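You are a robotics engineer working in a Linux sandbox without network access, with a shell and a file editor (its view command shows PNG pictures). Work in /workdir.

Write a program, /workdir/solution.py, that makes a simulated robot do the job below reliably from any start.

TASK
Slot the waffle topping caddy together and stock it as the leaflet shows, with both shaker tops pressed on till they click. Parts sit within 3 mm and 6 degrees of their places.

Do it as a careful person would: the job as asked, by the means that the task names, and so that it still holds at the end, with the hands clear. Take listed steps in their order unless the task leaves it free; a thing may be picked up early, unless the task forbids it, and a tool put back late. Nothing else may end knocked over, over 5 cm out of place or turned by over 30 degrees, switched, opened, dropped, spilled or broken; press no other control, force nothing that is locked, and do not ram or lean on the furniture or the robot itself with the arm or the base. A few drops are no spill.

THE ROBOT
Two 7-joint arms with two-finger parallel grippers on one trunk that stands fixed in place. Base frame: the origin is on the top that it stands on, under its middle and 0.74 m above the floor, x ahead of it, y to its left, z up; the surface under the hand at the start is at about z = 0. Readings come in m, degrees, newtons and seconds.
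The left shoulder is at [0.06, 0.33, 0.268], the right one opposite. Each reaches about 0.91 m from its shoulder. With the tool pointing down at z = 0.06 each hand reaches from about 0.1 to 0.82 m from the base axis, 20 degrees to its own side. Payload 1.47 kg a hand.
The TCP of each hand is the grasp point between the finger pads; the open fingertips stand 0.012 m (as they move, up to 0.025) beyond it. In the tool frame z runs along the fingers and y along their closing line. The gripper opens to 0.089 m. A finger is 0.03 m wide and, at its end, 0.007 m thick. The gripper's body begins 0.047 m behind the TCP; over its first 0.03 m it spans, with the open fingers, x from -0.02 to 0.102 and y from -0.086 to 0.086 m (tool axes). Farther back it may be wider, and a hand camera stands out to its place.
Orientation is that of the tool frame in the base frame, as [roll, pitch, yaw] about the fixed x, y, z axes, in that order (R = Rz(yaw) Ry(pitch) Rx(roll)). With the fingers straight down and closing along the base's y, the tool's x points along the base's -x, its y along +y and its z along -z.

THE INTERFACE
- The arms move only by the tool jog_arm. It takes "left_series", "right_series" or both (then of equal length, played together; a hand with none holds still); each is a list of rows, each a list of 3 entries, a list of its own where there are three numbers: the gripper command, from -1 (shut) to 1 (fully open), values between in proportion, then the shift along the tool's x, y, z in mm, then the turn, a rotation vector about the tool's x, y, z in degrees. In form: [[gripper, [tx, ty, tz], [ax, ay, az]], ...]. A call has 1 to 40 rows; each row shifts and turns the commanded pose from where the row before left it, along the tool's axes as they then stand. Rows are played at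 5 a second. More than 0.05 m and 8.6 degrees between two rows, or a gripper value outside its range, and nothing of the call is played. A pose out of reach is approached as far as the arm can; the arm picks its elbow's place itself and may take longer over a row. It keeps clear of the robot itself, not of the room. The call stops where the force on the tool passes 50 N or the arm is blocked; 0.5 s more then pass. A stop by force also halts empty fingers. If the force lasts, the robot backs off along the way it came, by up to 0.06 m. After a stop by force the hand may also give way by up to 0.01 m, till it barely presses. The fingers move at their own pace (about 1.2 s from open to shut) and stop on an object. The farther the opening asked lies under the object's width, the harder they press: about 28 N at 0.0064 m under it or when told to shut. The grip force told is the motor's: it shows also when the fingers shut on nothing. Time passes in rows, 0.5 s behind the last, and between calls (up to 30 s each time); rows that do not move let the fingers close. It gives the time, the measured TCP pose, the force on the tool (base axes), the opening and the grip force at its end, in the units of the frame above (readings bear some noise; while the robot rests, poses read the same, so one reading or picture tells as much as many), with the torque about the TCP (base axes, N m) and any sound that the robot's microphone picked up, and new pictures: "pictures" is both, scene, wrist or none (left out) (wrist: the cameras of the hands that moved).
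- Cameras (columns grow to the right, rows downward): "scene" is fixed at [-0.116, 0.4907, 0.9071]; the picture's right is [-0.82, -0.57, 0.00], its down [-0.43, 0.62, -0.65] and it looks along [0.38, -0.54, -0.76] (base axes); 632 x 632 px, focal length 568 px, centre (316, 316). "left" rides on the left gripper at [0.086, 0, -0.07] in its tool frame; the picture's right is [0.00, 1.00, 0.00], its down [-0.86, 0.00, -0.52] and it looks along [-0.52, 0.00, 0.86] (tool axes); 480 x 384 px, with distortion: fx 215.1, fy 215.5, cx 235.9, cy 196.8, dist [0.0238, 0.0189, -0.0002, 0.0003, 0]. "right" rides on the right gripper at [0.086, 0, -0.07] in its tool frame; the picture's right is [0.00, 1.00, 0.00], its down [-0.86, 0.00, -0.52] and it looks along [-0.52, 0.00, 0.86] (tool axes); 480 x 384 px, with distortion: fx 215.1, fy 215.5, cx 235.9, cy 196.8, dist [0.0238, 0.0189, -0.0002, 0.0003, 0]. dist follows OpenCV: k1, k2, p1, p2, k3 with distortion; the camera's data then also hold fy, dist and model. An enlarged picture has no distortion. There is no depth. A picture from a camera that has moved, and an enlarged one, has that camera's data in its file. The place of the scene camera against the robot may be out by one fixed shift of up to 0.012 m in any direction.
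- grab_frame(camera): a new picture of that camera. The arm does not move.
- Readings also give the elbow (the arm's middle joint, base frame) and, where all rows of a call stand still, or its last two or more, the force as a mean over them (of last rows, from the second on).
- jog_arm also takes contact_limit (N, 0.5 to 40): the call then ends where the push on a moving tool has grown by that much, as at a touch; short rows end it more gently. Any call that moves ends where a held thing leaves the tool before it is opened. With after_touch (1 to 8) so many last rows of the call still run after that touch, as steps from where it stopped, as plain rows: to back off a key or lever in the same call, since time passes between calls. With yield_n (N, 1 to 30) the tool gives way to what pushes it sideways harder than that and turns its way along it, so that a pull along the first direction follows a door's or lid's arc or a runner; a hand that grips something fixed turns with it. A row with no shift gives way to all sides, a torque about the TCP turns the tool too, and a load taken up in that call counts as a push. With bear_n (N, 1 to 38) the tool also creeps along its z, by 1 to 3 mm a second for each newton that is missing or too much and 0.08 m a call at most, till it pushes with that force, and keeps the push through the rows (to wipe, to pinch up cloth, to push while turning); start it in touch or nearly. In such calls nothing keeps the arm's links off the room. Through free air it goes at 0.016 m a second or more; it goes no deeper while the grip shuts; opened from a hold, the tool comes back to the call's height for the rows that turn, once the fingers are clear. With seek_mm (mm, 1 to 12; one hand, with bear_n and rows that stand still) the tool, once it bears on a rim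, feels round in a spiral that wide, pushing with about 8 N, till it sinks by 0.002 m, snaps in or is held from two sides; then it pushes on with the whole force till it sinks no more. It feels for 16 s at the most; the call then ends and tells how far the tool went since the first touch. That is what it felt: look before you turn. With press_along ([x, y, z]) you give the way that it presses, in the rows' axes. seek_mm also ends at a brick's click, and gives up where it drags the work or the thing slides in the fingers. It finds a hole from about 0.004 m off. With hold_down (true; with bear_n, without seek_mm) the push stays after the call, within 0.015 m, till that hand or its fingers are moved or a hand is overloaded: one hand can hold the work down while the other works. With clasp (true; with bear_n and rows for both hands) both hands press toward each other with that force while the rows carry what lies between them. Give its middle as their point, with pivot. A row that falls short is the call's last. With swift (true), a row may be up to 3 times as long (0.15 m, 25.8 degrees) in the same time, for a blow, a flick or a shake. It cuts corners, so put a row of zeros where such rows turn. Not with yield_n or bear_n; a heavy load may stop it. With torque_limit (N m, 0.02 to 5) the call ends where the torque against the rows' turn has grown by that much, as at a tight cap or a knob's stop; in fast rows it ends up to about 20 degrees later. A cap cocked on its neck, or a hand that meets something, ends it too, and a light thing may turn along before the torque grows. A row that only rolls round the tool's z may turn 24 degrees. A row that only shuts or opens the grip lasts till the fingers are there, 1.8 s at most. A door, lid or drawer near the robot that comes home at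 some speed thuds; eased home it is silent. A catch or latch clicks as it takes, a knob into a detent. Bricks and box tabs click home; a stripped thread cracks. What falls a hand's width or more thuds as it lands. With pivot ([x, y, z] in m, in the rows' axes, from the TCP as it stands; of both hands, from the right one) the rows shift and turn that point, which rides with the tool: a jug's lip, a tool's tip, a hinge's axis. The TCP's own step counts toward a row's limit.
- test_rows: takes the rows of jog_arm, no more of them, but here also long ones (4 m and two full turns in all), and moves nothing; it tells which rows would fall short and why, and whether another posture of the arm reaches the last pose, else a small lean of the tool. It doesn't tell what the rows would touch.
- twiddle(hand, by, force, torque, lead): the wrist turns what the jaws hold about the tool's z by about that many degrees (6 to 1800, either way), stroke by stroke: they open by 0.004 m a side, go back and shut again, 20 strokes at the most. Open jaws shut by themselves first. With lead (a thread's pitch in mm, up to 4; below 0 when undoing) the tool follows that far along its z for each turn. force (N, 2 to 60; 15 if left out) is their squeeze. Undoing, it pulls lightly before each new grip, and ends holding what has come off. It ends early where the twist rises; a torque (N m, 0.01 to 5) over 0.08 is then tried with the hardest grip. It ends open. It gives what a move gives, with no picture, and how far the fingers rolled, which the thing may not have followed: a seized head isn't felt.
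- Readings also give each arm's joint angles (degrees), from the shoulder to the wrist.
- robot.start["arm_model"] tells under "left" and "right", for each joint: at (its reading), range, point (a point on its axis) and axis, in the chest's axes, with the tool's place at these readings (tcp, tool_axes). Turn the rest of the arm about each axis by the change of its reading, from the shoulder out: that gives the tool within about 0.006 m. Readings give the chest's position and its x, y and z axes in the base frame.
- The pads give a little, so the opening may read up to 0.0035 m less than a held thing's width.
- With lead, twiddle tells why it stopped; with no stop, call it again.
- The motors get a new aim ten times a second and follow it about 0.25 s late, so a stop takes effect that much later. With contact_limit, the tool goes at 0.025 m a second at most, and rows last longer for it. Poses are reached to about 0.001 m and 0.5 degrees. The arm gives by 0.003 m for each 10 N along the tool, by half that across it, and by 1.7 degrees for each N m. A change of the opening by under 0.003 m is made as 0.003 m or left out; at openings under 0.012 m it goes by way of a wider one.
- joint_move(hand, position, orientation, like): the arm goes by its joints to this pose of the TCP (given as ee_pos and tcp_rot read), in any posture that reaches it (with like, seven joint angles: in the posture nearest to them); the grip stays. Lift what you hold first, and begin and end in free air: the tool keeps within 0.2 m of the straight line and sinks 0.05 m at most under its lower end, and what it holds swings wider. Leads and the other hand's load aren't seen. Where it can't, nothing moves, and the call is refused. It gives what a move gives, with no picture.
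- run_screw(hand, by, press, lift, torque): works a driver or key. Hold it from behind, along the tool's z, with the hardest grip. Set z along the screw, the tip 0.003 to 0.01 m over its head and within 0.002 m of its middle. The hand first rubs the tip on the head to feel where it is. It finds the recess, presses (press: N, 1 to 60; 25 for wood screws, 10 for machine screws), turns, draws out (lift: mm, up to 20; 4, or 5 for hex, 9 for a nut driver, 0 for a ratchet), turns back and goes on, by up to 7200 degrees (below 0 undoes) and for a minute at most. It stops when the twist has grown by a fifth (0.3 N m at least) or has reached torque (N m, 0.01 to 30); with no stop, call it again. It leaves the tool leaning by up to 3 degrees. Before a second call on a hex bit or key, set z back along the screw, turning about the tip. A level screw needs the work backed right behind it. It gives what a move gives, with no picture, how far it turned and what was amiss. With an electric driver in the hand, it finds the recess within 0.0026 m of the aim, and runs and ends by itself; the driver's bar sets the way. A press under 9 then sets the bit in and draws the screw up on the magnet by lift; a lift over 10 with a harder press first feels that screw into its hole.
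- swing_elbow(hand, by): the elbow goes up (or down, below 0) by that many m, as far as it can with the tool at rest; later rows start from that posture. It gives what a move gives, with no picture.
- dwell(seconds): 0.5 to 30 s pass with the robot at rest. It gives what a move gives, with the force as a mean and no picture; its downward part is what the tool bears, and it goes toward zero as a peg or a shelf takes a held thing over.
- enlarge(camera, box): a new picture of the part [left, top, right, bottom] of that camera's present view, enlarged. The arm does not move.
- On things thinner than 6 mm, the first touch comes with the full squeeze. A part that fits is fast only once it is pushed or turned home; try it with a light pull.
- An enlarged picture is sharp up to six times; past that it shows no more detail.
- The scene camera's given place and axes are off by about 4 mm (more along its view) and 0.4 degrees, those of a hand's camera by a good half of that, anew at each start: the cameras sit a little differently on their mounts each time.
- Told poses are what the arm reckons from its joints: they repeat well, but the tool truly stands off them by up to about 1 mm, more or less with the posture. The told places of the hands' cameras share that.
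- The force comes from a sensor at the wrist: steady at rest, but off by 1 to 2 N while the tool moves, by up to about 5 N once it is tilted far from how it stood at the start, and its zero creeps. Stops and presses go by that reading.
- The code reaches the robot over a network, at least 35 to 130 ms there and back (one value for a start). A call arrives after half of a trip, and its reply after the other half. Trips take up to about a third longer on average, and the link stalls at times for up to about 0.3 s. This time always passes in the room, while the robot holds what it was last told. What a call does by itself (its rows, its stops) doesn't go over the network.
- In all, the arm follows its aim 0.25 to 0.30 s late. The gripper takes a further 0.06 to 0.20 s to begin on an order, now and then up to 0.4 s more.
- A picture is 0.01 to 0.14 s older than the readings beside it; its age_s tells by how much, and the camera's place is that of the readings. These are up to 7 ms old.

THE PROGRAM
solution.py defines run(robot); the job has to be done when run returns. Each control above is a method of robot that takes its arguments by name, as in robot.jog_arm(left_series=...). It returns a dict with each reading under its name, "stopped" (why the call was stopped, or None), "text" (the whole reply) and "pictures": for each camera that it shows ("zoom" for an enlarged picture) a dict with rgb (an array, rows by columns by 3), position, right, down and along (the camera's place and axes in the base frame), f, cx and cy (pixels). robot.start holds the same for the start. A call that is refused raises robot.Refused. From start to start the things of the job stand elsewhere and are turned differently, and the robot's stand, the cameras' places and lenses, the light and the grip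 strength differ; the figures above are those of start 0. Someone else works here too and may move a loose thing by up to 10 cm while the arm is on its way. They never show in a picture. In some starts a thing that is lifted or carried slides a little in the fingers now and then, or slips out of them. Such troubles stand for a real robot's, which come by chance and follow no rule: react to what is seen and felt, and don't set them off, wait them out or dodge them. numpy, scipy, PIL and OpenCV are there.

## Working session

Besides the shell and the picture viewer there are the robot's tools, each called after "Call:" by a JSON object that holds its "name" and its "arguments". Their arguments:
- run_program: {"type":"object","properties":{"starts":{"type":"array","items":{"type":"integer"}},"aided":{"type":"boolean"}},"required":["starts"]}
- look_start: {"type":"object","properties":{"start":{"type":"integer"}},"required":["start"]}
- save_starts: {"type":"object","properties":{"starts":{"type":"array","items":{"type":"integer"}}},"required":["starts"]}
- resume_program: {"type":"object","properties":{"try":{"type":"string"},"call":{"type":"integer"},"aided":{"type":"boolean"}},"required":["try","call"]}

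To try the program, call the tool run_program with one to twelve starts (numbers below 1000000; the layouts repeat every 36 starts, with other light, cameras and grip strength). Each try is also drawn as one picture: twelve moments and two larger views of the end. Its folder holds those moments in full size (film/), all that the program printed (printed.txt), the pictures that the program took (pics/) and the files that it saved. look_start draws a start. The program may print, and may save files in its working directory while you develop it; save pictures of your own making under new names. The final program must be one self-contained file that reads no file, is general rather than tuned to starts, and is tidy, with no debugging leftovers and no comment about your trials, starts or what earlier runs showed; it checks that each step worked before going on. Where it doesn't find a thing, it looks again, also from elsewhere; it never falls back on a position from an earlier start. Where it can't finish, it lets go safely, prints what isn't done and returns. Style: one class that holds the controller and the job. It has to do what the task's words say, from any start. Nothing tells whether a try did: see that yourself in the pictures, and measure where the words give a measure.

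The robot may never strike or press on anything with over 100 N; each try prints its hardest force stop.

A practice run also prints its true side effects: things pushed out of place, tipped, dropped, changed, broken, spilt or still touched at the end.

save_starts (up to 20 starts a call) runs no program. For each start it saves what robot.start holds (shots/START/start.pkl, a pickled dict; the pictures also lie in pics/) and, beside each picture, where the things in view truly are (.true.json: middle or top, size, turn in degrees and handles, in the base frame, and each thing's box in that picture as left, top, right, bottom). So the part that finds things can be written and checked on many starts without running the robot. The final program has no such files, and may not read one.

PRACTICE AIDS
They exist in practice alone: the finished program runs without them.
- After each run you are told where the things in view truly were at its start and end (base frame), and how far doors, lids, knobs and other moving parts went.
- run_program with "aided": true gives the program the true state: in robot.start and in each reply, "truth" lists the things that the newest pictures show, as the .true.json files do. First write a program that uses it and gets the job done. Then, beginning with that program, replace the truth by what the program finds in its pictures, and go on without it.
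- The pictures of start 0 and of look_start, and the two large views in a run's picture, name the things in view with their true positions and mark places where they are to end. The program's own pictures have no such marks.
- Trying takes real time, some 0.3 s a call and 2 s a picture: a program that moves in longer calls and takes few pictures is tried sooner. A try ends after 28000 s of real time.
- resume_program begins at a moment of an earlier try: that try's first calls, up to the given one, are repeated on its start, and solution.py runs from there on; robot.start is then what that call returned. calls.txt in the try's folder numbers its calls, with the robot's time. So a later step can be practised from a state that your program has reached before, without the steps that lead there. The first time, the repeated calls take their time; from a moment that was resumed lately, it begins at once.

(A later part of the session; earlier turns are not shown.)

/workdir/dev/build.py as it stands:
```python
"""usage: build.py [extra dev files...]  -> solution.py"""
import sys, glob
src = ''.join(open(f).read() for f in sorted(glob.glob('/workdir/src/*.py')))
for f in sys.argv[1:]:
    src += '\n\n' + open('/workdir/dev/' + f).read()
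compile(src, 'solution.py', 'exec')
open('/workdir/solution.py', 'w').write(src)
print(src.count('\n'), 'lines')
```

```bash
cd /workdir; python dev/build.py; wc -l solution.py; sed -n 1,420p solution.py
```

```text
1838 lines
1838 solution.py
"""Slots the waffle topping caddy together and stocks it as its leaflet shows.

Lengths are in mm, angles in degrees and poses are 4x4 matrices in the robot's base frame.
A thing's own frame lies in the middle of its foot, with x along its length and z up.
"""
from contextlib import suppress
from functools import lru_cache
from itertools import compress, product
from types import SimpleNamespace

import cv2
import numpy as np
from scipy.optimize import least_squares
from scipy.sparse import csr_matrix
from scipy.sparse.csgraph import dijkstra
from scipy.spatial.transform import Rotation

HANDS = ("left", "right")
MIRROR = {"left": -1, "right": 1}
FULL_GAP, DRAG_GAP = 89.0, 22.0
FLIGHT_HEIGHT = 400.0
WRIST = (0, 0, -247)
# How far the arm gives across the tool for each newton.
ARM_GIVE = 0.15

# Room that a thing takes up, as upright prisms: x, y, half length, half width, rounding, height.
PRISMS = {
    "base": [(0, 62.5, 102.5, 4, 0, 48), (0, -62.5, 102.5, 4, 0, 48), (98.5, 0, 4, 66, 0, 48), (-98.5, 0, 4, 66, 0, 48)],
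    "rest": [(0, 0, 80, 77, 0, 21)],
    "divider": [(0, 0, 62, 3, 0, 46)],
    "board": [(0, 0, 98, 4, 0, 58), (0, 0, 84, 4, 0, 72), (0, 0, 70, 4, 0, 86), (0, 0, 56, 4, 0, 134)],
    "sign": [(0, 0, 40, 8.5, 0, 44)],
    "bottle": [(0, 0, 0, 0, 24, 92), (0, 0, 0, 0, 16, 111), (0, 0, 0, 0, 6, 130)],
    "jar": [(0, 0, 0, 0, 24, 72), (0, 0, 0, 0, 22, 87)],
    "shaker": [(0, 0, 0, 0, 24, 74), (0, 0, 0, 0, 19, 86)],
    "top": [(0, 0, 0, 0, 23.3, 17)],
    "capped": [(0, 0, 0, 0, 24, 92)],
    "leaflet": [(0, 7.4 * i, 215, 102 - 7.4 * i, 0, 26.5 * (i + 1)) for i in range(10)],
    "post": [(-33, 0, 102, 30, 0, 80), (10, 0, 0, 0, 48, 80)],
    "arm": [(0, 0, 0, 0, 63, 15), (0, 0, 0, 0, 48, 150)],
}
# How a thing is held: its width, the opening on the way to it, the fingertips' height over its foot.
GRIPS = {
    "divider": (6, 20, 30), "board": (8, 32, 113), "sign": (17, 41, 22),
    "bottle": (48, 68, 67), "jar": (48, 68, 53), "shaker": (48, 68, 56), "capped": (48, 68, 56), "top": (46.6, 66, 3),
}
# How fallen things are held: their kinds, the width, the opening on the way there, how far the fingertips pass the grip's
# middle, the tool's leans, and the grips, each as x and z of its middle and its turn against an upright grip.
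SIDE_LEANS = (-45, -55, -65, -75, -85, -105, -155, -165, 70, 90, 110)
SIDE_GRIPS = [
    (["divider"], 57.3, 59.7, 0.5, [-83], [(x, 43.5, (0, 0, 90)) for x in (33.35, -33.35)]),
    (["divider"], 46, 56, 2.2, [0], [(x, 23, (roll, 0, 0)) for x in (0, 48, -48) for roll in (90, -90)]),
    (["divider"], 6, 20, 16, [0], [(0, 0, (180, 0, 0))]),
    (["board"], 19, 31, 3.2, [0], [(0, 124.5, (roll, 0, 0)) for roll in (90, -90)]),
    (["sign"], 80, 89, 2.5, [-71, -150], [(0, 26, (0, 0, 90))]),
    (["sign"], 44, 56, 6.5, [0], [(0, 22, (roll, 0, 0)) for roll in (90, -90)]),
    (["bottle"], 48, 60, 8, SIDE_LEANS, [(0, z, (0, 0, 0)) for z in (28, 48, 68)]),
    (["jar", "shaker", "capped"], 48, 60, 8, SIDE_LEANS, [(0, z, (0, 0, 0)) for z in (24, 40, 56)]),
    (["top"], 46.6, 60, 8, [-140, 180, 160], [(0, -2, (0, 0, 0))]),
]
# How far over its seat the foot of a part is when it can first touch the caddy.
ENTRY = {"divider": 40, "board": 46, "sign": 14, "bottle": 46, "jar": 46, "shaker": 46, "capped": 46, "top": 11}
ROUND = ("bottle", "jar", "shaker", "capped", "top")
# Where the foot of a part is tried, one after the other, when it doesn't go in.
TAPS = [(0, 0), (0, 0), (0.8, 0), (-0.8, 0), (0, 0.7), (0, -0.7), (0.8, 0.8), (-0.8, -0.8), (0.8, -0.8), (-0.8, 0.8),
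        (1.6, 0), (-1.6, 0), (0, 1.4), (0, -1.4)]
# The survey of the table: bearing and distance from the shoulder, and the tool's lean.
SURVEY = {
    "left": [(20, 360, -14), (-15, 450, -20), (-45, 360, -14), (-75, 300, -5)],
    "right": [(78, 300, -5), (50, 360, -14), (30, 450, -20), (0, 330, -8), (-15, 450, -20), (-50, 450, -20), (-90, 360, -14), (-140, 330, -8)],
}
# The same for looking across the table, in place of the other hand; the bearing is given towards that hand.
SURVEY_ACROSS = [(20, 600, -45), (38, 620, -55), (56, 620, -55), (68, 480, -55)]
# From where a place is viewed all round, in a frame whose x points away from the shoulder.
VIEWPOINTS = [(-40, 170), (130, 110), (0, 0), (130, -110), (-40, -170)]

# Hue, its tolerance and the least and most saturation of each colour, in log chroma.
COLOURS = {
    "brown": (-35, 17, 0.33, 9), "wood": (-58, 22, 0.17, 0.58), "green": (-145, 35, 0.18, 9), "blue": (101, 25, 0.25, 9),
    "pink": (20, 13, 0.3, 9), "red": (0, 10, 0.6, 9), "orange": (-55, 11, 0.6, 9),
}
# Half outlines: of the plates, after their thickness, as x and z, and of the round things as radius and z.
PLATES = {
    "base": (133.7, [(102.85, 0), (102.85, 48)]),
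    "divider": (6.0, [(62, 0), (62, 46), (6.2, 46), (4.7, 43.7), (4.7, 23)]),
    "board": (8.0, [(28.8, 0), (28.8, 23), (36.2, 23), (36.2, 0), (98, 0), (98, 48), (56, 90), (56, 128), (50, 134),
                    (0, 134), (0, 115), (39, 115), (39, 93)]),
    "sign": (17.0, [(40, 0), (40, 44)]),
    "leaflet": (1.0, [(210, 0), (210, 304)]),
}
PROFILES = {
    "shaker": [(24, 0), (24, 74), (18.8, 74), (18.8, 84), (17.8, 86)],
    "capped": [(24, 0), (24, 74), (23.3, 75), (23.3, 88.5), (20.5, 92)],
    "jar": [(24, 0), (24, 71), (22, 73), (22, 85), (20.7, 87)],
    "bottle": [(24, 0), (24, 86), (15.8, 98), (15.8, 111)],
    "top": [(19.4, 14), (19.4, 0), (23.3, 0), (23.3, 13.5), (20.5, 17)],
}
# The heights between which a thing is white or bears white letters.
WHITE_BANDS = {"bottle": [(55, 79), (97, 130)], "jar": [(46, 66)], "shaker": [(48, 68)], "capped": [(48, 68)], "sign": [(33, 40)]}
HOLE_RING = 9.1
# The share of its edges or holes that has to be found for a thing to count as seen.
GOOD_FIT = {"base": 0.5, "divider": 0.5, "board": 0.42, "sign": 0.3, **dict.fromkeys(ROUND, 0.3), "shaker": 0.35}
# How well edges and colours from all round have to fit for a search to end at once, and for it to succeed at all.
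SURE_FIT, FAIR_FIT = 0.26, 0.14
# Level layers by which things are found from afar, given as their prisms are.
PATTERNS = {
    "base": PRISMS["base"] + [(0, 0, 95, 59, 0, 8)],
    "board": [(0, 0, 96, 4, 0, 48), (0, 0, 56, 4, 0, 92), (0, 0, 52, 4, 0, 133)],
    "divider": [(0, 0, 62, 3, 0, 26), (0, 0, 62, 3, 0, 46)],
    "sign": [(0, 0, 40, 8.5, 0, 4), (0, 0, 40, 8.5, 0, 42)],
    "bottle": [(0, 0, 0, 0, 24, 5), (0, 0, 0, 0, 24, 85), (0, 0, 0, 0, 15, 110)],
    "jar": [(0, 0, 0, 0, 24, 5), (0, 0, 0, 0, 22, 85)],
    "shaker": [(0, 0, 0, 0, 24, 74), (0, 0, 0, 0, 19, 86)],
    "capped": [(0, 0, 0, 0, 22, 87)],
    "top": [(0, 0, 0, 0, 22, 12)],
    "leaflet": [(0, 0, 210, 96.5, 0, 0)],
}
MAP_STEP, WAY_STEP = 4.0, 10.0
WORK_AREA = ((-150, -1000), (820, 720))

# The caddy in the frame of its base, whose y points from the labelled front to the back.
FLOOR, RIM, REST_FLOOR = 8.0, 48.0, 5.0
INNER_X, INNER_Y = 94.8, 58.8
GROOVE_X, CELL_X, CELL_Y = 32.5, 65.0, 31.3
TOP_SEAT, SIGN_SEAT = 75.0, 120.0
# The stock, the back row first: kind, colour, column and row. A row's middle goes in while there is room beside it.
STOCK = {
    "blueberry jar": ("jar", "blue", 0, 1), "strawberry bottle": ("bottle", "red", -1, 1), "caramel bottle": ("bottle", "orange", 1, 1),
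    "sprinkles jar": ("jar", "pink", 0, -1), "sugar shaker": ("shaker", "white", -1, -1), "cinnamon shaker": ("shaker", "brown", 1, -1),
}
TOPS = {"first shaker top": "sugar shaker", "second shaker top": "cinnamon shaker"}
DIVIDERS = {"first divider": -1, "second divider": 1}
STEPS = [*DIVIDERS, "board", *STOCK, *TOPS, "sign"]


def frame(x=0.0, y=0.0, z=0.0, yaw=0.0):
    """The upright pose at a place."""
    pose = turn(0, 0, yaw)
    pose[:3, 3] = x, y, z
    return pose


def turn(*vector):
    """The pose that only turns, by a rotation vector."""
    pose = np.eye(4)
    pose[:3, :3] = Rotation.from_rotvec(vector, degrees=True).as_matrix()
    return pose


def pointing_down(lean):
    """The tool's attitude with its x ahead and its body leaning towards its camera."""
    return turn(180, 0, 0) @ turn(0, -lean, 0)


def shifted(pose, x=0.0, y=0.0, z=0.0):
    """The pose moved along the base's axes."""
    return frame(x, y, z) @ pose


def at_height(pose, z):
    return shifted(pose, z=z - pose[2, 3])


def carried(pose, points):
    """Points of a frame, given in the frame that its pose is given in."""
    return np.asarray(points, float) @ pose[:3, :3].T + pose[:3, 3]


def rotation_vector(pose):
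    return Rotation.from_matrix(pose[:3, :3]).as_rotvec(degrees=True)


def bearing(vector):
    return np.degrees(np.arctan2(vector[1], vector[0]))


def wrapped(angle, period=360):
    return (angle + period / 2) % period - period / 2


def box_points(x, y, z, spacing):
    """A lattice that fills a box, given by its ranges."""
    axes = [np.linspace(a, b, int(abs(b - a) / spacing) + 2) for a, b in (x, y, z)]
    return np.stack(np.meshgrid(*axes), -1).reshape(-1, 3)


def edged_box(x, y, z):
    """Points that fill a box, and lie so close along its edges that no plate fits between them."""
    fine = box_points(x, y, z, 6)
    on_faces = np.sum((fine == fine.min(0)) | (fine == fine.max(0)), 1)
    return np.vstack([box_points(x, y, z, 26), fine[on_faces == 2]])


def map_places(shape, area):
    """The points of the table for which the cells of a map stand."""
    return np.dstack([*np.indices(shape)[::-1] * MAP_STEP + np.reshape(area[0], (2, 1, 1)), np.zeros(shape)])


def tip_reach(gap):
    """How far the fingertips stand beyond the TCP: they swing on links."""
    return 12 + np.sqrt(55 ** 2 - (gap / 2 - 9) ** 2) - 42


def ramp(value, zero, one):
    return np.clip((value - zero) / (one - zero), 0, 1)


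def nudge(change):
    """The pose for a small shift and turn, given as six numbers."""
    return frame(*change[:3]) @ turn(*change[3:])


def apart(one, other):
    """The level distance between two poses."""
    return norm(one[:2, 3] - other[:2, 3])


def slant(pose):
    """The angle between a pose's z and straight up."""
    return np.degrees(np.arccos(np.clip(pose[2, 2], -1, 1)))


def fallen(pose):
    return slant(pose) > 10


def lies_low(tool):
    return slant(tool) < 130


def tilt_of(pose):
    """What is left of a tool pose without its place and the bearing of its x."""
    return turn(*rotation_vector(frame(yaw=-bearing(pose[:, 0])) @ pose))


def tilt_between(start, end, part):
    return tilt_of(start) @ turn(*part * rotation_vector(inverse(tilt_of(start)) @ tilt_of(end)))


def cheapest_path(costs, start, end):
    """The cells along the cheapest path through a stack of cost maps, whose last map adjoins the first."""
    costs[:, [0, -1]] = costs[:, :, [0, -1]] = 1e6
    index = np.arange(costs.size).reshape(costs.shape)
    steps = [(1, 0, 0), (0, 1, 0), (0, 0, 1), (0, 1, 1), (0, 1, -1)]
    weights = np.ravel([(costs + np.roll(costs, step, (0, 1, 2))) * norm(np.multiply(step, (3, 1, 1))) for step in steps])
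    links = np.tile(index.ravel(), len(steps)), np.ravel([np.roll(index, step, (0, 1, 2)) for step in steps])
    first, last = np.ravel_multi_index(np.transpose([start, end]), costs.shape, mode="wrap")
    _, onward = dijkstra(csr_matrix((weights, links)), directed=False, indices=last, return_predecessors=True)
    path = [first]
    while path[-1] != last:
        path.append(onward[path[-1]])
    return np.transpose(np.unravel_index(path, costs.shape))


def subdivided(way, stride):
    """The poses of a way with more between them, so that no step is longer than stride or turns by over a fifth of it."""
    poses = way[:1]
    for one, other in zip(way, way[1:]):
        shift, spin = other[:3, 3] - one[:3, 3], rotation_vector(inverse(one) @ other)
        count = int(max(norm(shift), 5 * norm(spin)) / stride) + 1
        poses += [shifted(one, *shift * part / count) @ turn(*spin * part / count) for part in range(1, count + 1)]
    return poses


def height_of(kind):
    return PRISMS[kind][-1][-1]


def middle_of(kind, pose):
    return carried(pose, (0, 0, height_of(kind) / 2))


def posed(thing, pose):
    """A stand-in for a thing at another pose."""
    return SimpleNamespace(**{**vars(thing), "pose": pose})


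def levelled(kind, pose):
    """A thing's pose turned about its middle until it stands or lies level."""
    up = max([*pose[:3, :3].T, *-pose[:3, :3].T], key=lambda axis: axis[2])
    pivot = frame(*middle_of(kind, pose), bearing(up))
    return pivot @ turn(0, -np.degrees(np.arccos(min(up[2], 1))), 0) @ inverse(pivot) @ pose


def centred(kind, pose):
    """A thing's pose shifted over the table until its middle lies over the origin."""
    return shifted(pose, *-middle_of(kind, pose)[:2])


inverse = np.linalg.inv
norm = np.linalg.norm


class CaddyJob:
    """Controls both arms and does the job with them."""

    def __init__(self, robot):
        self.robot = robot
        self.reading = robot.start
        chest = np.array(robot.start["chest position"])
        self.shoulder = {hand: 1000 * (chest + robot.start["arm_model"][hand]["point"][0]) for hand in HANDS}
        self.aim = {hand: self.tool(hand) for hand in HANDS}
        self.opening = {hand: FULL_GAP for hand in HANDS}
        self.load = {hand: None for hand in HANDS}
        self.mount = {hand: inverse(self.tool(hand)) @ self.camera_pose(robot.start["pictures"][hand]) for hand in HANDS}
        self.mount_error = {hand: np.eye(4) for hand in HANDS}
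        self.table_colour = {}
        self.calibrated = []
        self.hand = HANDS[0]
        self.bare_table = None
        self.rest_play = 40.0
        self.things = {}
        self.add("post", "post", frame())
        for hand in HANDS:
            self.add(hand + " arm", "arm", frame(*self.shoulder[hand][:2]), "white")

    def add(self, name, kind, pose, colour=None):
        self.things[name] = SimpleNamespace(name=name, kind=kind, pose=pose, colour=colour, placed=False, lost=False, jolted=False, tried=[])
        return self.things[name]

    def note(self, thing, pose):
        """Keeps a thing's new pose; the base takes along what has been put into it."""
        for part in self.things.values():
            if part.placed and thing.kind == "base":
                part.pose = pose @ inverse(thing.pose) @ part.pose
                part.jolted |= apart(pose, thing.pose) > 6
        thing.pose = pose

    # ------------------------------------------------------------------ moving

    def tool(self, hand):
        """The pose of the TCP as last read."""
        pose = frame(*1000 * np.array(self.reading[hand + "_ee_pos"]))
        pose[:3, :3] = Rotation.from_euler("xyz", self.reading[hand + "_tcp_rot"], degrees=True).as_matrix()
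        return pose

    def gap(self, hand):
        return 1000 * self.reading[hand + "_finger_gap"]

    def rows(self, hand, way, stride):
        """Rows that lead from the hand's aim through the poses of a way, none longer than stride."""
        grip = float(np.clip(2 * self.opening[hand] / FULL_GAP - 1, -1, 1))
        poses = subdivided([self.aim[hand], *way], stride)
        steps = [inverse(one) @ other for one, other in zip(poses, poses[1:])]
        return [[grip, step[:3, 3].tolist(), rotation_vector(step).tolist()] for step in steps]

    def move(self, hand, way, stride=40.0, **options):
        """Moves through the poses of a way and tells whether the move ran to its end."""
        before = self.tool(hand)
        rows = self.rows(hand, way, stride)
        for first in range(0, len(rows), 40):
            self.reading = self.robot.jog_arm(**{hand + "_series": rows[first:first + 40]}, pictures="none", **options)
            if self.reading["stopped"]:
                break
        # Rows add to the pose last commanded, which isn't told: it is reckoned, and drawn towards the readings.
        error = inverse(way[-1]) @ self.tool(hand)
        shift, spin = error[:3, 3], rotation_vector(error)
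        if self.reading["stopped"] or norm(shift) > 2.5 or norm(spin) > 1.2:
            self.aim[hand] = self.tool(hand)
        else:
            self.aim[hand] = way[-1] @ frame(*shift / 3) @ turn(*spin / 3)
        return self.follow_load(hand, before)

    def follow_load(self, hand, before):
        """Takes a hand's load along from the tool's pose before a move, and tells whether the move ran to its end."""
        thing = self.load[hand]
        if thing:
            thing.pose = self.tool(hand) @ inverse(before) @ thing.pose
            if "left the tool" in (self.reading["stopped"] or "") or self.gap(hand) < thing.held.width - 4.5:
                thing.lost, self.load[hand] = True, None
                raise RuntimeError(f"the {thing.name} slipped out of the {hand} hand")
        return not self.reading["stopped"]

    def go(self, hand, way, stride=40.0):
        """Moves through free air and makes sure of the arrival."""
        for _ in range(3):
            if not self.move(hand, way + way[-1:], stride):
                raise RuntimeError(f"the {hand} arm was stopped ({self.reading['stopped']})")
            way = way[-1:]
            error = inverse(way[0]) @ self.tool(hand)
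            if norm(error[:3, 3]) < 2 and norm(rotation_vector(error)) < 0.8:
                return
            if norm(self.reading[hand + "_contact_force"]) > 14:
                raise RuntimeError(f"the {hand} hand has met something")
        if norm(error[:3, 3]) > 8:
            raise RuntimeError(f"the {hand} arm fell short")

    def settle(self, hand, pose, point, tolerance=0.3):
        """Brings a point of the tool frame exactly over its place, always from the same side as the joints stick."""
        aim = pose
        for _ in range(5):
            self.go(hand, [shifted(aim, 2.5, 2.5, 6), shifted(aim, z=4), aim], 8)
            error = inverse(self.tool(hand)) @ pose
            miss = carried(pose, point) - carried(self.tool(hand), point)
            spin = rotation_vector(error)
            if norm(miss[:2]) < tolerance and abs(spin[2]) < tolerance:
                return
            aim = shifted(self.aim[hand], *miss) @ frame(*point) @ turn(*spin) @ frame(*-point)

    def lower(self, hand, depth, stride, limit):
        """Goes straight down until it touches with that force, and tells whether it met nothing."""
        return self.move(hand, [shifted(self.aim[hand], z=-depth)], stride, contact_limit=limit)

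    def lift(self, hand, height, stride=10.0):
        self.go(hand, [shifted(self.aim[hand], z=height)], stride)

    def set_fingers(self, hand, opening):
        self.opening[hand] = opening
        self.move(hand, [self.aim[hand]])

    def reaches(self, hand, way):
        """Whether the arm can follow a way from where it stands."""
        try:
            reply = self.robot.test_rows(**{hand + "_series": self.rows(hand, way[:-1:len(way) // 36 + 1] + way[-1:], 1000)})
        except self.robot.Refused:
            return False
        return "every row is in reach" in reply["text"]

    def polar(self, hand, pose):
        """Bearing and distance of a tool pose from the shoulder, and the tool's yaw against that bearing."""
```

Call:
{"name": "run_program", "arguments": {"starts": [159,160,161,162,163,164,165,166,167,168,169,170]}}

```text
start 159: the program ran to its end; ended at 919 s after 605 calls; force stops 0; side effects: none; picture: runs/056_start159/film.png
truly, at the start (base frame, m): cross divider middle [0.295, 0.441, 0.028], turned -86.0 degrees; cross divider middle [0.349, 0.445, 0.028], turned -86.0 degrees; handle board middle [0.404, 0.449, 0.072], turned -86.0 degrees; toppings sign middle [0.019, 0.178, 0.022], turned -152.0 degrees; sugar shaker middle [0.384, -0.075, 0.043], turned -42.0 degrees; cinnamon shaker middle [0.135, 0.205, 0.043], turned -2.0 degrees; strawberry sauce bottle middle [0.25, -0.202, 0.065], turned -77.0 degrees; caramel sauce bottle middle [0.449, 0.162, 0.065], turned 75.0 degrees; sprinkles jar middle [0.296, 0.011, 0.044], turned 100.0 degrees; blueberry jar middle [0.16, 0.015, 0.044], turned 129.0 degrees; shaker top middle [0.366, -0.202, 0.009], turned -177.0 degrees; shaker top middle [0.385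, -0.312, 0.009], turned 110.0 degrees; leaflet middle [0.609, -0.028, 0.133], turned -85.0 degrees; divider rest middle [0.349, 0.445, 0.011], turned -86.0 degrees; scrap tray middle [0.354, 0.736, 0.015], turned -86.0 degrees; caddy base middle [0.285, 0.165, 0.024], turned -86.0 degrees
truly, at the end (base frame, m): cross divider middle [0.283, 0.197, 0.031], turned -176.0 degrees; cross divider middle [0.287, 0.132, 0.031], turned -176.0 degrees; handle board middle [0.285, 0.164, 0.075], turned 94.0 degrees; toppings sign middle [0.286, 0.166, 0.15], turned 94.0 degrees; sugar shaker middle [0.25, 0.229, 0.051], turned 97.0 degrees; cinnamon shaker middle [0.258, 0.099, 0.051], turned -163.0 degrees; strawberry sauce bottle middle [0.313, 0.232, 0.073], turned -58.0 degrees; caramel sauce bottle middle [0.321, 0.102, 0.073], turned -131.0 degrees; sprinkles jar middle [0.254, 0.163, 0.052], turned -2.0 degrees; blueberry jar middle [0.318, 0.167, 0.052], turned 163.0 degrees; shaker top middle [0.25, 0.229, 0.092], turned -38.0 degrees; shaker top middle [0.258, 0.099, 0.092], turned -66.0 degrees

start 160: the program ran to its end; ended at 872 s after 592 calls; force stops 0; side effects: none; picture: runs/056_start160/film.png
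truly, at the start (base frame, m): cross divider middle [0.297, 0.326, 0.028], turned -94.0 degrees; cross divider middle [0.351, 0.322, 0.028], turned -94.0 degrees; handle board middle [0.406, 0.318, 0.072], turned -94.0 degrees; toppings sign middle [0.158, 0.222, 0.022], turned 120.0 degrees; sugar shaker middle [0.431, 0.038, 0.043], turned 148.0 degrees; cinnamon shaker middle [0.487, 0.133, 0.043], turned -58.0 degrees; strawberry sauce bottle middle [0.257, -0.119, 0.065], turned 5.0 degrees; caramel sauce bottle middle [0.405, -0.118, 0.065], turned 3.0 degrees; sprinkles jar middle [0.234, -0.215, 0.044], turned -82.0 degrees; blueberry jar middle [0.322, -0.274, 0.044], turned 45.0 degrees; shaker top middle [0.44, -0.261, 0.009], turned -165.0 degrees; shaker top middle [0.189, 0.083, 0.009], turned -13.0 degrees; divider rest middle [0.351, 0.322, 0.011], turned -94.0 degrees; caddy base middle [0.306, 0.069, 0.024], turned -90.0 degrees; leaflet middle [0.637, -0.214, 0.133], turned -90.0 degrees
truly, at the end (base frame, m): cross divider middle [0.307, 0.101, 0.031], turned 179.0 degrees; cross divider middle [0.306, 0.036, 0.031], turned 179.0 degrees; handle board middle [0.307, 0.069, 0.075], turned 89.0 degrees; toppings sign middle [0.307, 0.069, 0.15], turned -91.0 degrees; sugar shaker middle [0.277, 0.133, 0.051], turned -48.0 degrees; cinnamon shaker middle [0.274, 0.005, 0.051], turned 136.0 degrees; strawberry sauce bottle middle [0.339, 0.135, 0.073], turned -41.0 degrees; caramel sauce bottle middle [0.337, 0.005, 0.073], turned 63.0 degrees; sprinkles jar middle [0.275, 0.07, 0.052], turned -170.0 degrees; blueberry jar middle [0.338, 0.07, 0.052], turned 59.0 degrees; shaker top middle [0.274, 0.005, 0.092], turned -1.0 degrees; shaker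 top middle [0.277, 0.133, 0.092], turned -44.0 degrees

start 161: the program ran to its end; ended at 1143 s after 742 calls; force stops 0; side effects: none; picture: runs/056_start161/film.png
truly, at the start (base frame, m): cross divider middle [0.226, 0.203, 0.028], turned -96.0 degrees; cross divider middle [0.28, 0.197, 0.028], turned -96.0 degrees; handle board middle [0.335, 0.191, 0.072], turned -96.0 degrees; toppings sign middle [0.114, -0.103, 0.022], turned -24.0 degrees; sugar shaker middle [0.095, -0.197, 0.043], turned -17.0 degrees; cinnamon shaker middle [0.306, -0.5, 0.043], turned 157.0 degrees; strawberry sauce bottle middle [0.388, -0.275, 0.065], turned 136.0 degrees; caramel sauce bottle middle [0.231, -0.259, 0.065], turned -77.0 degrees; sprinkles jar middle [0.383, -0.41, 0.044], turned 111.0 degrees; blueberry jar middle [0.437, -0.016, 0.044], turned 102.0 degrees; shaker top middle [-0.011, -0.174, 0.009], turned 90.0 degrees; shaker top middle [-0.012, -0.418, 0.009], turned 178.0 degrees; leaflet middle [0.539, -0.464, 0.133], turned -95.0 degrees; divider rest middle [0.28, 0.197, 0.011], turned -96.0 degrees; caddy base middle [0.253, -0.101, 0.024], turned -95.0 degrees; scrap tray middle [0.411, 0.453, 0.015], turned -95.0 degrees
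truly, at the end (base frame, m): cross divider middle [0.256, -0.069, 0.031], turned 175.0 degrees; cross divider middle [0.251, -0.134, 0.031], turned 175.0 degrees; handle board middle [0.253, -0.101, 0.075], turned -95.0 degrees; toppings sign middle [0.253, -0.102, 0.15], turned 85.0 degrees; sugar shaker middle [0.229, -0.034, 0.051], turned 124.0 degrees; strawberry sauce bottle middle [0.291, -0.038, 0.073], turned 86.0 degrees; caramel sauce bottle middle [0.279, -0.169, 0.073], turned 8.0 degrees; sprinkles jar middle [0.222, -0.099, 0.052], turned 62.0 degrees; blueberry jar middle [0.286, -0.105, 0.052], turned 142.0 degrees; shaker top middle [0.229, -0.034, 0.092], turned 24.0 degrees
Trying again, as the second divider slipped out of the right hand.
Trying again, as the second shaker top has moved.
Trying again, as the cinnamon shaker isn't in its place.

start 162: the program ran to its end; ended at 889 s after 602 calls; force stops 0; side effects: none; picture: runs/056_start162/film.png
truly, at the start (base frame, m): cross divider middle [0.227, 0.249, 0.028], turned -95.0 degrees; cross divider middle [0.282, 0.243, 0.028], turned -95.0 degrees; handle board middle [0.337, 0.238, 0.072], turned -95.0 degrees; toppings sign middle [0.17, 0.076, 0.022], turned 109.0 degrees; sugar shaker middle [0.38, -0.406, 0.043], turned -60.0 degrees; cinnamon shaker middle [0.196, -0.409, 0.043], turned 151.0 degrees; strawberry sauce bottle middle [0.476, -0.27, 0.065], turned 179.0 degrees; caramel sauce bottle middle [0.112, -0.243, 0.065], turned -72.0 degrees; sprinkles jar middle [0.348, -0.207, 0.044], turned 158.0 degrees; blueberry jar middle [0.45, -0.185, 0.044], turned -117.0 degrees; shaker top middle [0.416, -0.03, 0.009], turned 3.0 degrees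; shaker top middle [0.198, -0.167, 0.009], turned 159.0 degrees; leaflet middle [0.652, -0.325, 0.133], turned -88.0 degrees; divider rest middle [0.282, 0.243, 0.011], turned -95.0 degrees; caddy base middle [0.307, -0.059, 0.024], turned -88.0 degrees
truly, at the end (base frame, m): cross divider middle [0.307, -0.026, 0.031], turned -178.0 degrees; cross divider middle [0.309, -0.092, 0.031], turned -178.0 degrees; handle board middle [0.308, -0.059, 0.075], turned -88.0 degrees; toppings sign middle [0.309, -0.059, 0.15], turned 92.0 degrees; sugar shaker middle [0.274, 0.003, 0.051], turned 137.0 degrees; cinnamon shaker middle [0.278, -0.126, 0.051], turned 4.0 degrees; strawberry sauce bottle middle [0.336, 0.007, 0.073], turned 122.0 degrees; caramel sauce bottle middle [0.343, -0.122, 0.073], turned -128.0 degrees; sprinkles jar middle [0.276, -0.061, 0.052], turned 56.0 degrees; blueberry jar middle [0.34, -0.058, 0.052], turned -175.0 degrees; shaker top middle [0.278, -0.126, 0.092], turned -130.0 degrees; shaker top middle [0.274, 0.003, 0.092], turned 11.0 degrees

start 163: the program ran to its end; ended at 884 s after 635 calls; force stops 0; side effects: none; picture: runs/056_start163/film.png
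truly, at the start (base frame, m): cross divider middle [0.334, 0.395, 0.028], turned -123.0 degrees; cross divider middle [0.38, 0.365, 0.028], turned -123.0 degrees; handle board middle [0.426, 0.336, 0.072], turned -123.0 degrees; toppings sign middle [0.223, 0.332, 0.022], turned 118.0 degrees; sugar shaker middle [0.475, 0.092, 0.043], turned 93.0 degrees; cinnamon shaker middle [0.251, -0.129, 0.043], turned -129.0 degrees; strawberry sauce bottle middle [0.218, -0.296, 0.065], turned 53.0 degrees; caramel sauce bottle middle [0.395, -0.116, 0.065], turned -68.0 degrees; sprinkles jar middle [0.379, -0.236, 0.044], turned 88.0 degrees; blueberry jar middle [0.483, -0.109, 0.044], turned 24.0 degrees; shaker top middle [0.201, 0.217, 0.009], turned -163.0 degrees; leaflet middle [0.631, -0.224, 0.133], turned -90.0 degrees; caddy base middle [0.297, 0.056, 0.024], turned -90.0 degrees; divider rest middle [0.38, 0.365, 0.011], turned -123.0 degrees; scrap tray middle [0.406, 0.621, 0.015], turned -90.0 degrees
truly, at the end (base frame, m): cross divider middle [0.298, 0.088, 0.031], turned 180.0 degrees; cross divider middle [0.298, 0.023, 0.031], turned 180.0 degrees; handle board middle [0.297, 0.056, 0.075], turned 90.0 degrees; toppings sign middle [0.298, 0.057, 0.15], turned -90.0 degrees; sugar shaker middle [0.267, 0.122, 0.051], turned -102.0 degrees; cinnamon shaker middle [0.267, -0.009, 0.051], turned 124.0 degrees; strawberry sauce bottle middle [0.328, 0.122, 0.073], turned 22.0 degrees; caramel sauce bottle middle [0.329, -0.009, 0.073], turned -9.0 degrees; sprinkles jar middle [0.266, 0.056, 0.052], turned -107.0 degrees; blueberry jar middle [0.329, 0.056, 0.052], turned 68.0 degrees; shaker top middle [0.267, -0.009, 0.092], turned -74.0 degrees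; shaker top middle [0.267, 0.122, 0.092], turned 48.0 degrees
Trying again, as the sugar shaker has moved.

start 164: the program ran to its end; ended at 881 s after 619 calls; force stops 0; side effects: none; picture: runs/056_start164/film.png
truly, at the start (base frame, m): cross divider middle [0.313, 0.3, 0.028], turned -82.0 degrees; cross divider middle [0.367, 0.308, 0.028], turned -82.0 degrees; handle board middle [0.422, 0.316, 0.072], turned -82.0 degrees; toppings sign middle [0.122, 0.159, 0.022], turned -147.0 degrees; sugar shaker middle [0.402, -0.179, 0.043], turned -127.0 degrees; cinnamon shaker middle [0.245, -0.302, 0.043], turned 88.0 degrees; strawberry sauce bottle middle [0.27, -0.155, 0.065], turned 119.0 degrees; caramel sauce bottle middle [0.472, 0.019, 0.065], turned 145.0 degrees; sprinkles jar middle [0.257, -0.42, 0.044], turned 163.0 degrees; blueberry jar middle [0.377, -0.296, 0.044], turned -40.0 degrees; shaker top middle [0.171, -0.019, 0.009], turned -170.0 degrees; shaker top middle [0.132, 0.055, 0.009], turned 82.0 degrees; divider rest middle [0.367, 0.308, 0.011], turned -82.0 degrees; caddy base middle [0.289, 0.033, 0.024], turned -91.0 degrees; leaflet middle [0.618, -0.253, 0.133], turned -91.0 degrees
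truly, at the end (base frame, m): cross divider middle [0.291, 0.066, 0.031], turned -1.0 degrees; cross divider middle [0.29, 0.0, 0.031], turned -1.0 degrees; handle board middle [0.291, 0.033, 0.075], turned -91.0 degrees; toppings sign middle [0.291, 0.034, 0.15], turned -91.0 degrees; sugar shaker middle [0.26, 0.101, 0.051], turned 10.0 degrees; cinnamon shaker middle [0.258, -0.031, 0.051], turned -103.0 degrees; strawberry sauce bottle middle [0.323, 0.099, 0.073], turned 73.0 degrees; caramel sauce bottle middle [0.322, -0.031, 0.073], turned 37.0 degrees; sprinkles jar middle [0.259, 0.034, 0.052], turned 42.0 degrees; blueberry jar middle [0.322, 0.034, 0.052], turned -71.0 degrees; shaker top middle [0.258, -0.031, 0.092], turned -171.0 degrees; shaker top middle [0.26, 0.101, 0.092], turned 157.0 degrees

start 165: the program ran to its end; ended at 909 s after 608 calls; force stops 0; side effects: none; picture: runs/056_start165/film.png
truly, at the start (base frame, m): cross divider middle [0.359, 0.202, 0.028], turned -106.0 degrees; cross divider middle [0.412, 0.188, 0.028], turned -106.0 degrees; handle board middle [0.465, 0.173, 0.072], turned -106.0 degrees; toppings sign middle [0.069, 0.117, 0.022], turned 160.0 degrees; sugar shaker middle [0.248, -0.461, 0.043], turned 26.0 degrees; cinnamon shaker middle [0.412, 0.007, 0.043], turned 177.0 degrees; strawberry sauce bottle middle [0.498, -0.104, 0.065], turned 100.0 degrees; caramel sauce bottle middle [0.245, -0.547, 0.065], turned 126.0 degrees; sprinkles jar middle [0.418, -0.38, 0.044], turned -81.0 degrees; blueberry jar middle [0.08, -0.23, 0.044], turned 140.0 degrees; shaker top middle [0.079, -0.071, 0.009], turned 52.0 degrees; shaker top middle [0.422, -0.299, 0.009], turned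 -27.0 degrees; divider rest middle [0.412, 0.188, 0.011], turned -106.0 degrees; caddy base middle [0.287, -0.075, 0.024], turned -94.0 degrees; leaflet middle [0.599, -0.379, 0.133], turned -94.0 degrees; scrap tray middle [0.438, 0.48, 0.015], turned -94.0 degrees
truly, at the end (base frame, m): cross divider middle [0.29, -0.042, 0.031], turned -4.0 degrees; cross divider middle [0.286, -0.107, 0.031], turned -4.0 degrees; handle board middle [0.287, -0.076, 0.075], turned -94.0 degrees; toppings sign middle [0.288, -0.074, 0.15], turned 86.0 degrees; sugar shaker middle [0.261, -0.007, 0.051], turned -128.0 degrees; cinnamon shaker middle [0.252, -0.136, 0.051], turned -22.0 degrees; strawberry sauce bottle middle [0.323, -0.01, 0.073], turned -11.0 degrees; caramel sauce bottle middle [0.314, -0.142, 0.073], turned -148.0 degrees; sprinkles jar middle [0.256, -0.073, 0.052], turned 50.0 degrees; blueberry jar middle [0.318, -0.077, 0.052], turned 61.0 degrees; shaker top middle [0.261, -0.007, 0.092], turned -43.0 degrees; shaker top middle [0.252, -0.136, 0.092], turned 119.0 degrees

start 166: the program ran to its end; ended at 1025 s after 717 calls; force stops 0; side effects: none; picture: runs/056_start166/film.png
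truly, at the start (base frame, m): cross divider middle [0.179, 0.352, 0.028], turned -87.0 degrees; cross divider middle [0.234, 0.355, 0.028], turned -87.0 degrees; handle board middle [0.289, 0.357, 0.072], turned -87.0 degrees; toppings sign middle [0.051, 0.117, 0.022], turned 93.0 degrees; sugar shaker middle [0.397, -0.156, 0.043], turned -81.0 degrees; cinnamon shaker middle [0.386, 0.011, 0.043], turned 79.0 degrees; strawberry sauce bottle middle [0.261, -0.304, 0.065], turned 146.0 degrees; caramel sauce bottle middle [0.312, -0.381, 0.065], turned -14.0 degrees; sprinkles jar middle [0.343, -0.08, 0.044], turned -54.0 degrees; blueberry jar middle [0.473, 0.078, 0.044], turned -10.0 degrees; shaker top middle [0.329, -0.206, 0.009], turned 145.0 degrees; shaker top middle [0.121, 0.006, 0.009], turned -9.0 degrees; divider rest middle [0.234, 0.355, 0.011], turned -87.0 degrees; leaflet middle [0.621, -0.179, 0.133], turned -83.0 degrees; caddy base middle [0.257, 0.062, 0.024], turned -83.0 degrees
truly, at the end (base frame, m): cross divider middle [0.255, 0.094, 0.031], turned 7.0 degrees; cross divider middle [0.262, 0.029, 0.031], turned 6.0 degrees; handle board middle [0.259, 0.061, 0.075], turned 96.0 degrees; toppings sign middle [0.259, 0.061, 0.15], turned 96.0 degrees; sugar shaker middle [0.221, 0.122, 0.051], turned 166.0 degrees; cinnamon shaker middle [0.235, -0.008, 0.051], turned -94.0 degrees; strawberry sauce bottle middle [0.283, 0.129, 0.073], turned 168.0 degrees; caramel sauce bottle middle [0.296, 0.001, 0.073], turned 7.0 degrees; sprinkles jar middle [0.228, 0.057, 0.052], turned -163.0 degrees; blueberry jar middle [0.29, 0.064, 0.052], turned -95.0 degrees; shaker top middle [0.235, -0.008, 0.092], turned 61.0 degrees; shaker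 top middle [0.221, 0.122, 0.092], turned -132.0 degrees
Trying again, as the right hand can't get to the sprinkles jar.
Trying again, as the sprinkles jar has moved.

start 167: the program ran to its end; ended at 863 s after 637 calls; force stops 0; side effects: none; picture: runs/056_start167/film.png
truly, at the start (base frame, m): cross divider middle [0.317, 0.365, 0.028], turned -76.0 degrees; cross divider middle [0.37, 0.379, 0.028], turned -76.0 degrees; handle board middle [0.424, 0.392, 0.072], turned -76.0 degrees; toppings sign middle [0.148, 0.035, 0.022], turned 179.0 degrees; sugar shaker middle [0.307, -0.099, 0.043], turned 103.0 degrees; cinnamon shaker middle [0.484, 0.207, 0.043], turned 118.0 degrees; strawberry sauce bottle middle [0.398, -0.106, 0.065], turned -75.0 degrees; caramel sauce bottle middle [0.181, -0.286, 0.065], turned 119.0 degrees; sprinkles jar middle [0.085, -0.081, 0.044], turned 52.0 degrees; blueberry jar middle [0.272, -0.291, 0.044], turned 38.0 degrees; shaker top middle [0.338, -0.38, 0.009], turned 170.0 degrees; shaker top middle [0.472, -0.154, 0.009], turned 6.0 degrees; caddy base middle [0.296, 0.074, 0.024], turned -85.0 degrees; leaflet middle [0.638, -0.171, 0.133], turned -81.0 degrees; divider rest middle [0.37, 0.379, 0.011], turned -76.0 degrees
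truly, at the end (base frame, m): cross divider middle [0.293, 0.107, 0.031], turned 5.0 degrees; cross divider middle [0.299, 0.042, 0.031], turned 5.0 degrees; handle board middle [0.296, 0.074, 0.075], turned -85.0 degrees; toppings sign middle [0.296, 0.074, 0.15], turned 95.0 degrees; sugar shaker middle [0.259, 0.137, 0.051], turned -12.0 degrees; cinnamon shaker middle [0.27, 0.008, 0.051], turned -41.0 degrees; strawberry sauce bottle middle [0.322, 0.141, 0.073], turned -55.0 degrees; caramel sauce bottle middle [0.331, 0.011, 0.073], turned 107.0 degrees; sprinkles jar middle [0.265, 0.071, 0.052], turned -49.0 degrees; blueberry jar middle [0.328, 0.076, 0.052], turned 88.0 degrees; shaker top middle [0.259, 0.137, 0.092], turned -20.0 degrees; shaker top middle [0.27, 0.008, 0.092], turned 132.0 degrees
Trying again, as the caramel bottle has moved.

start 168: the program ran to its end; ended at 920 s after 612 calls; force stops 0; side effects: none; picture: runs/056_start168/film.png
truly, at the start (base frame, m): cross divider middle [0.417, 0.205, 0.028], turned -116.0 degrees; cross divider middle [0.467, 0.181, 0.028], turned -116.0 degrees; handle board middle [0.517, 0.157, 0.072], turned -116.0 degrees; toppings sign middle [0.162, -0.046, 0.022], turned 53.0 degrees; sugar shaker middle [0.317, -0.36, 0.043], turned -27.0 degrees; cinnamon shaker middle [0.337, -0.282, 0.043], turned 22.0 degrees; strawberry sauce bottle middle [0.237, -0.24, 0.065], turned -19.0 degrees; caramel sauce bottle middle [0.192, -0.396, 0.065], turned -28.0 degrees; sprinkles jar middle [0.188, -0.548, 0.044], turned -145.0 degrees; blueberry jar middle [0.396, -0.101, 0.044], turned 106.0 degrees; shaker top middle [0.067, -0.121, 0.009], turned 132.0 degrees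; shaker top middle [0.398, -0.181, 0.009], turned -92.0 degrees; leaflet middle [0.565, -0.346, 0.133], turned -100.0 degrees; divider rest middle [0.467, 0.181, 0.011], turned -116.0 degrees; caddy base middle [0.28, -0.082, 0.024], turned -97.0 degrees
truly, at the end (base frame, m): cross divider middle [0.285, -0.05, 0.031], turned 173.0 degrees; cross divider middle [0.277, -0.115, 0.031], turned 173.0 degrees; handle board middle [0.281, -0.083, 0.075], turned 83.0 degrees; toppings sign middle [0.28, -0.082, 0.15], turned 83.0 degrees; sugar shaker middle [0.256, -0.014, 0.051], turned -109.0 degrees; cinnamon shaker middle [0.241, -0.143, 0.051], turned -135.0 degrees; strawberry sauce bottle middle [0.32, -0.022, 0.073], turned 64.0 degrees; caramel sauce bottle middle [0.303, -0.151, 0.073], turned -7.0 degrees; sprinkles jar middle [0.249, -0.077, 0.052], turned 88.0 degrees; blueberry jar middle [0.313, -0.086, 0.052], turned 115.0 degrees; shaker top middle [0.256, -0.014, 0.092], turned 6.0 degrees; shaker top middle [0.241, -0.143, 0.092], turned 171.0 degrees

start 169: the program ran to its end; ended at 989 s after 673 calls; force stops 0; side effects: none; picture: runs/056_start169/film.png
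truly, at the start (base frame, m): cross divider middle [0.204, 0.446, 0.028], turned -121.0 degrees; cross divider middle [0.251, 0.418, 0.028], turned -121.0 degrees; handle board middle [0.298, 0.389, 0.072], turned -121.0 degrees; toppings sign middle [0.399, 0.268, 0.022], turned 109.0 degrees; sugar shaker middle [0.28, -0.06, 0.043], turned 98.0 degrees; cinnamon shaker middle [0.382, -0.073, 0.043], turned -73.0 degrees; strawberry sauce bottle middle [0.333, -0.191, 0.065], turned -86.0 degrees; caramel sauce bottle middle [0.115, -0.136, 0.065], turned -55.0 degrees; sprinkles jar middle [0.354, -0.323, 0.044], turned -21.0 degrees; blueberry jar middle [0.444, 0.044, 0.044], turned -141.0 degrees; shaker top middle [0.148, 0.001, 0.009], turned 72.0 degrees; leaflet middle [0.59, -0.19, 0.133], turned -91.0 degrees; scrap tray middle [0.386, 0.66, 0.015], turned -91.0 degrees; divider rest middle [0.251, 0.418, 0.011], turned -121.0 degrees; caddy base middle [0.263, 0.098, 0.024], turned -91.0 degrees; thumb nut middle [0.228, 0.709, 0.008], turned -91.0 degrees
truly, at the end (base frame, m): cross divider middle [0.265, 0.131, 0.031], turned 178.0 degrees; cross divider middle [0.263, 0.066, 0.031], turned 179.0 degrees; handle board middle [0.264, 0.097, 0.075], turned 88.0 degrees; toppings sign middle [0.264, 0.098, 0.15], turned 88.0 degrees; sugar shaker middle [0.234, 0.165, 0.051], turned -9.0 degrees; cinnamon shaker middle [0.231, 0.035, 0.051], turned 165.0 degrees; strawberry sauce bottle middle [0.297, 0.162, 0.073], turned -28.0 degrees; caramel sauce bottle middle [0.294, 0.031, 0.073], turned -12.0 degrees; sprinkles jar middle [0.232, 0.1, 0.052], turned 100.0 degrees; blueberry jar middle [0.296, 0.097, 0.052], turned -172.0 degrees; shaker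 top middle [0.231, 0.035, 0.092], turned 56.0 degrees; shaker top middle [0.234, 0.165, 0.092], turned -109.0 degrees
Trying again, as the sprinkles jar has moved.

start 170: the program ran to its end; ended at 896 s after 601 calls; force stops 0; side effects: none; picture: runs/056_start170/film.png
truly, at the start (base frame, m): cross divider middle [0.329, 0.391, 0.028], turned -96.0 degrees; cross divider middle [0.383, 0.385, 0.028], turned -96.0 degrees; handle board middle [0.438, 0.379, 0.072], turned -96.0 degrees; toppings sign middle [0.164, 0.2, 0.022], turned 3.0 degrees; sugar shaker middle [0.176, 0.005, 0.043], turned 144.0 degrees; cinnamon shaker middle [0.335, -0.036, 0.043], turned -97.0 degrees; strawberry sauce bottle middle [0.047, -0.092, 0.065], turned 21.0 degrees; caramel sauce bottle middle [0.446, -0.055, 0.065], turned -5.0 degrees; sprinkles jar middle [0.1, -0.181, 0.044], turned -95.0 degrees; blueberry jar middle [0.486, 0.106, 0.044], turned 47.0 degrees; shaker top middle [0.227, -0.149, 0.009], turned -177.0 degrees; shaker top middle [0.292, -0.257, 0.009], turned 153.0 degrees; leaflet middle [0.62, -0.191, 0.133], turned -94.0 degrees; caddy base middle [0.308, 0.113, 0.024], turned -94.0 degrees; divider rest middle [0.383, 0.385, 0.011], turned -96.0 degrees; scrap tray middle [0.458, 0.668, 0.015], turned -94.0 degrees
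truly, at the end (base frame, m): cross divider middle [0.311, 0.146, 0.031], turned 176.0 degrees; cross divider middle [0.306, 0.081, 0.031], turned 176.0 degrees; handle board middle [0.308, 0.112, 0.075], turned 86.0 degrees; toppings sign middle [0.308, 0.113, 0.15], turned -94.0 degrees; sugar shaker middle [0.282, 0.181, 0.051], turned -85.0 degrees; cinnamon shaker middle [0.272, 0.052, 0.051], turned 168.0 degrees; strawberry sauce bottle middle [0.344, 0.175, 0.073], turned 92.0 degrees; caramel sauce bottle middle [0.334, 0.045, 0.073], turned 51.0 degrees; sprinkles jar middle [0.277, 0.115, 0.052], turned 52.0 degrees; blueberry jar middle [0.34, 0.111, 0.052], turned 43.0 degrees; shaker top middle [0.272, 0.052, 0.092], turned -47.0 degrees; shaker top middle [0.282, 0.181, 0.092], turned -90.0 degrees
Trying again, as the first shaker top has moved.
```

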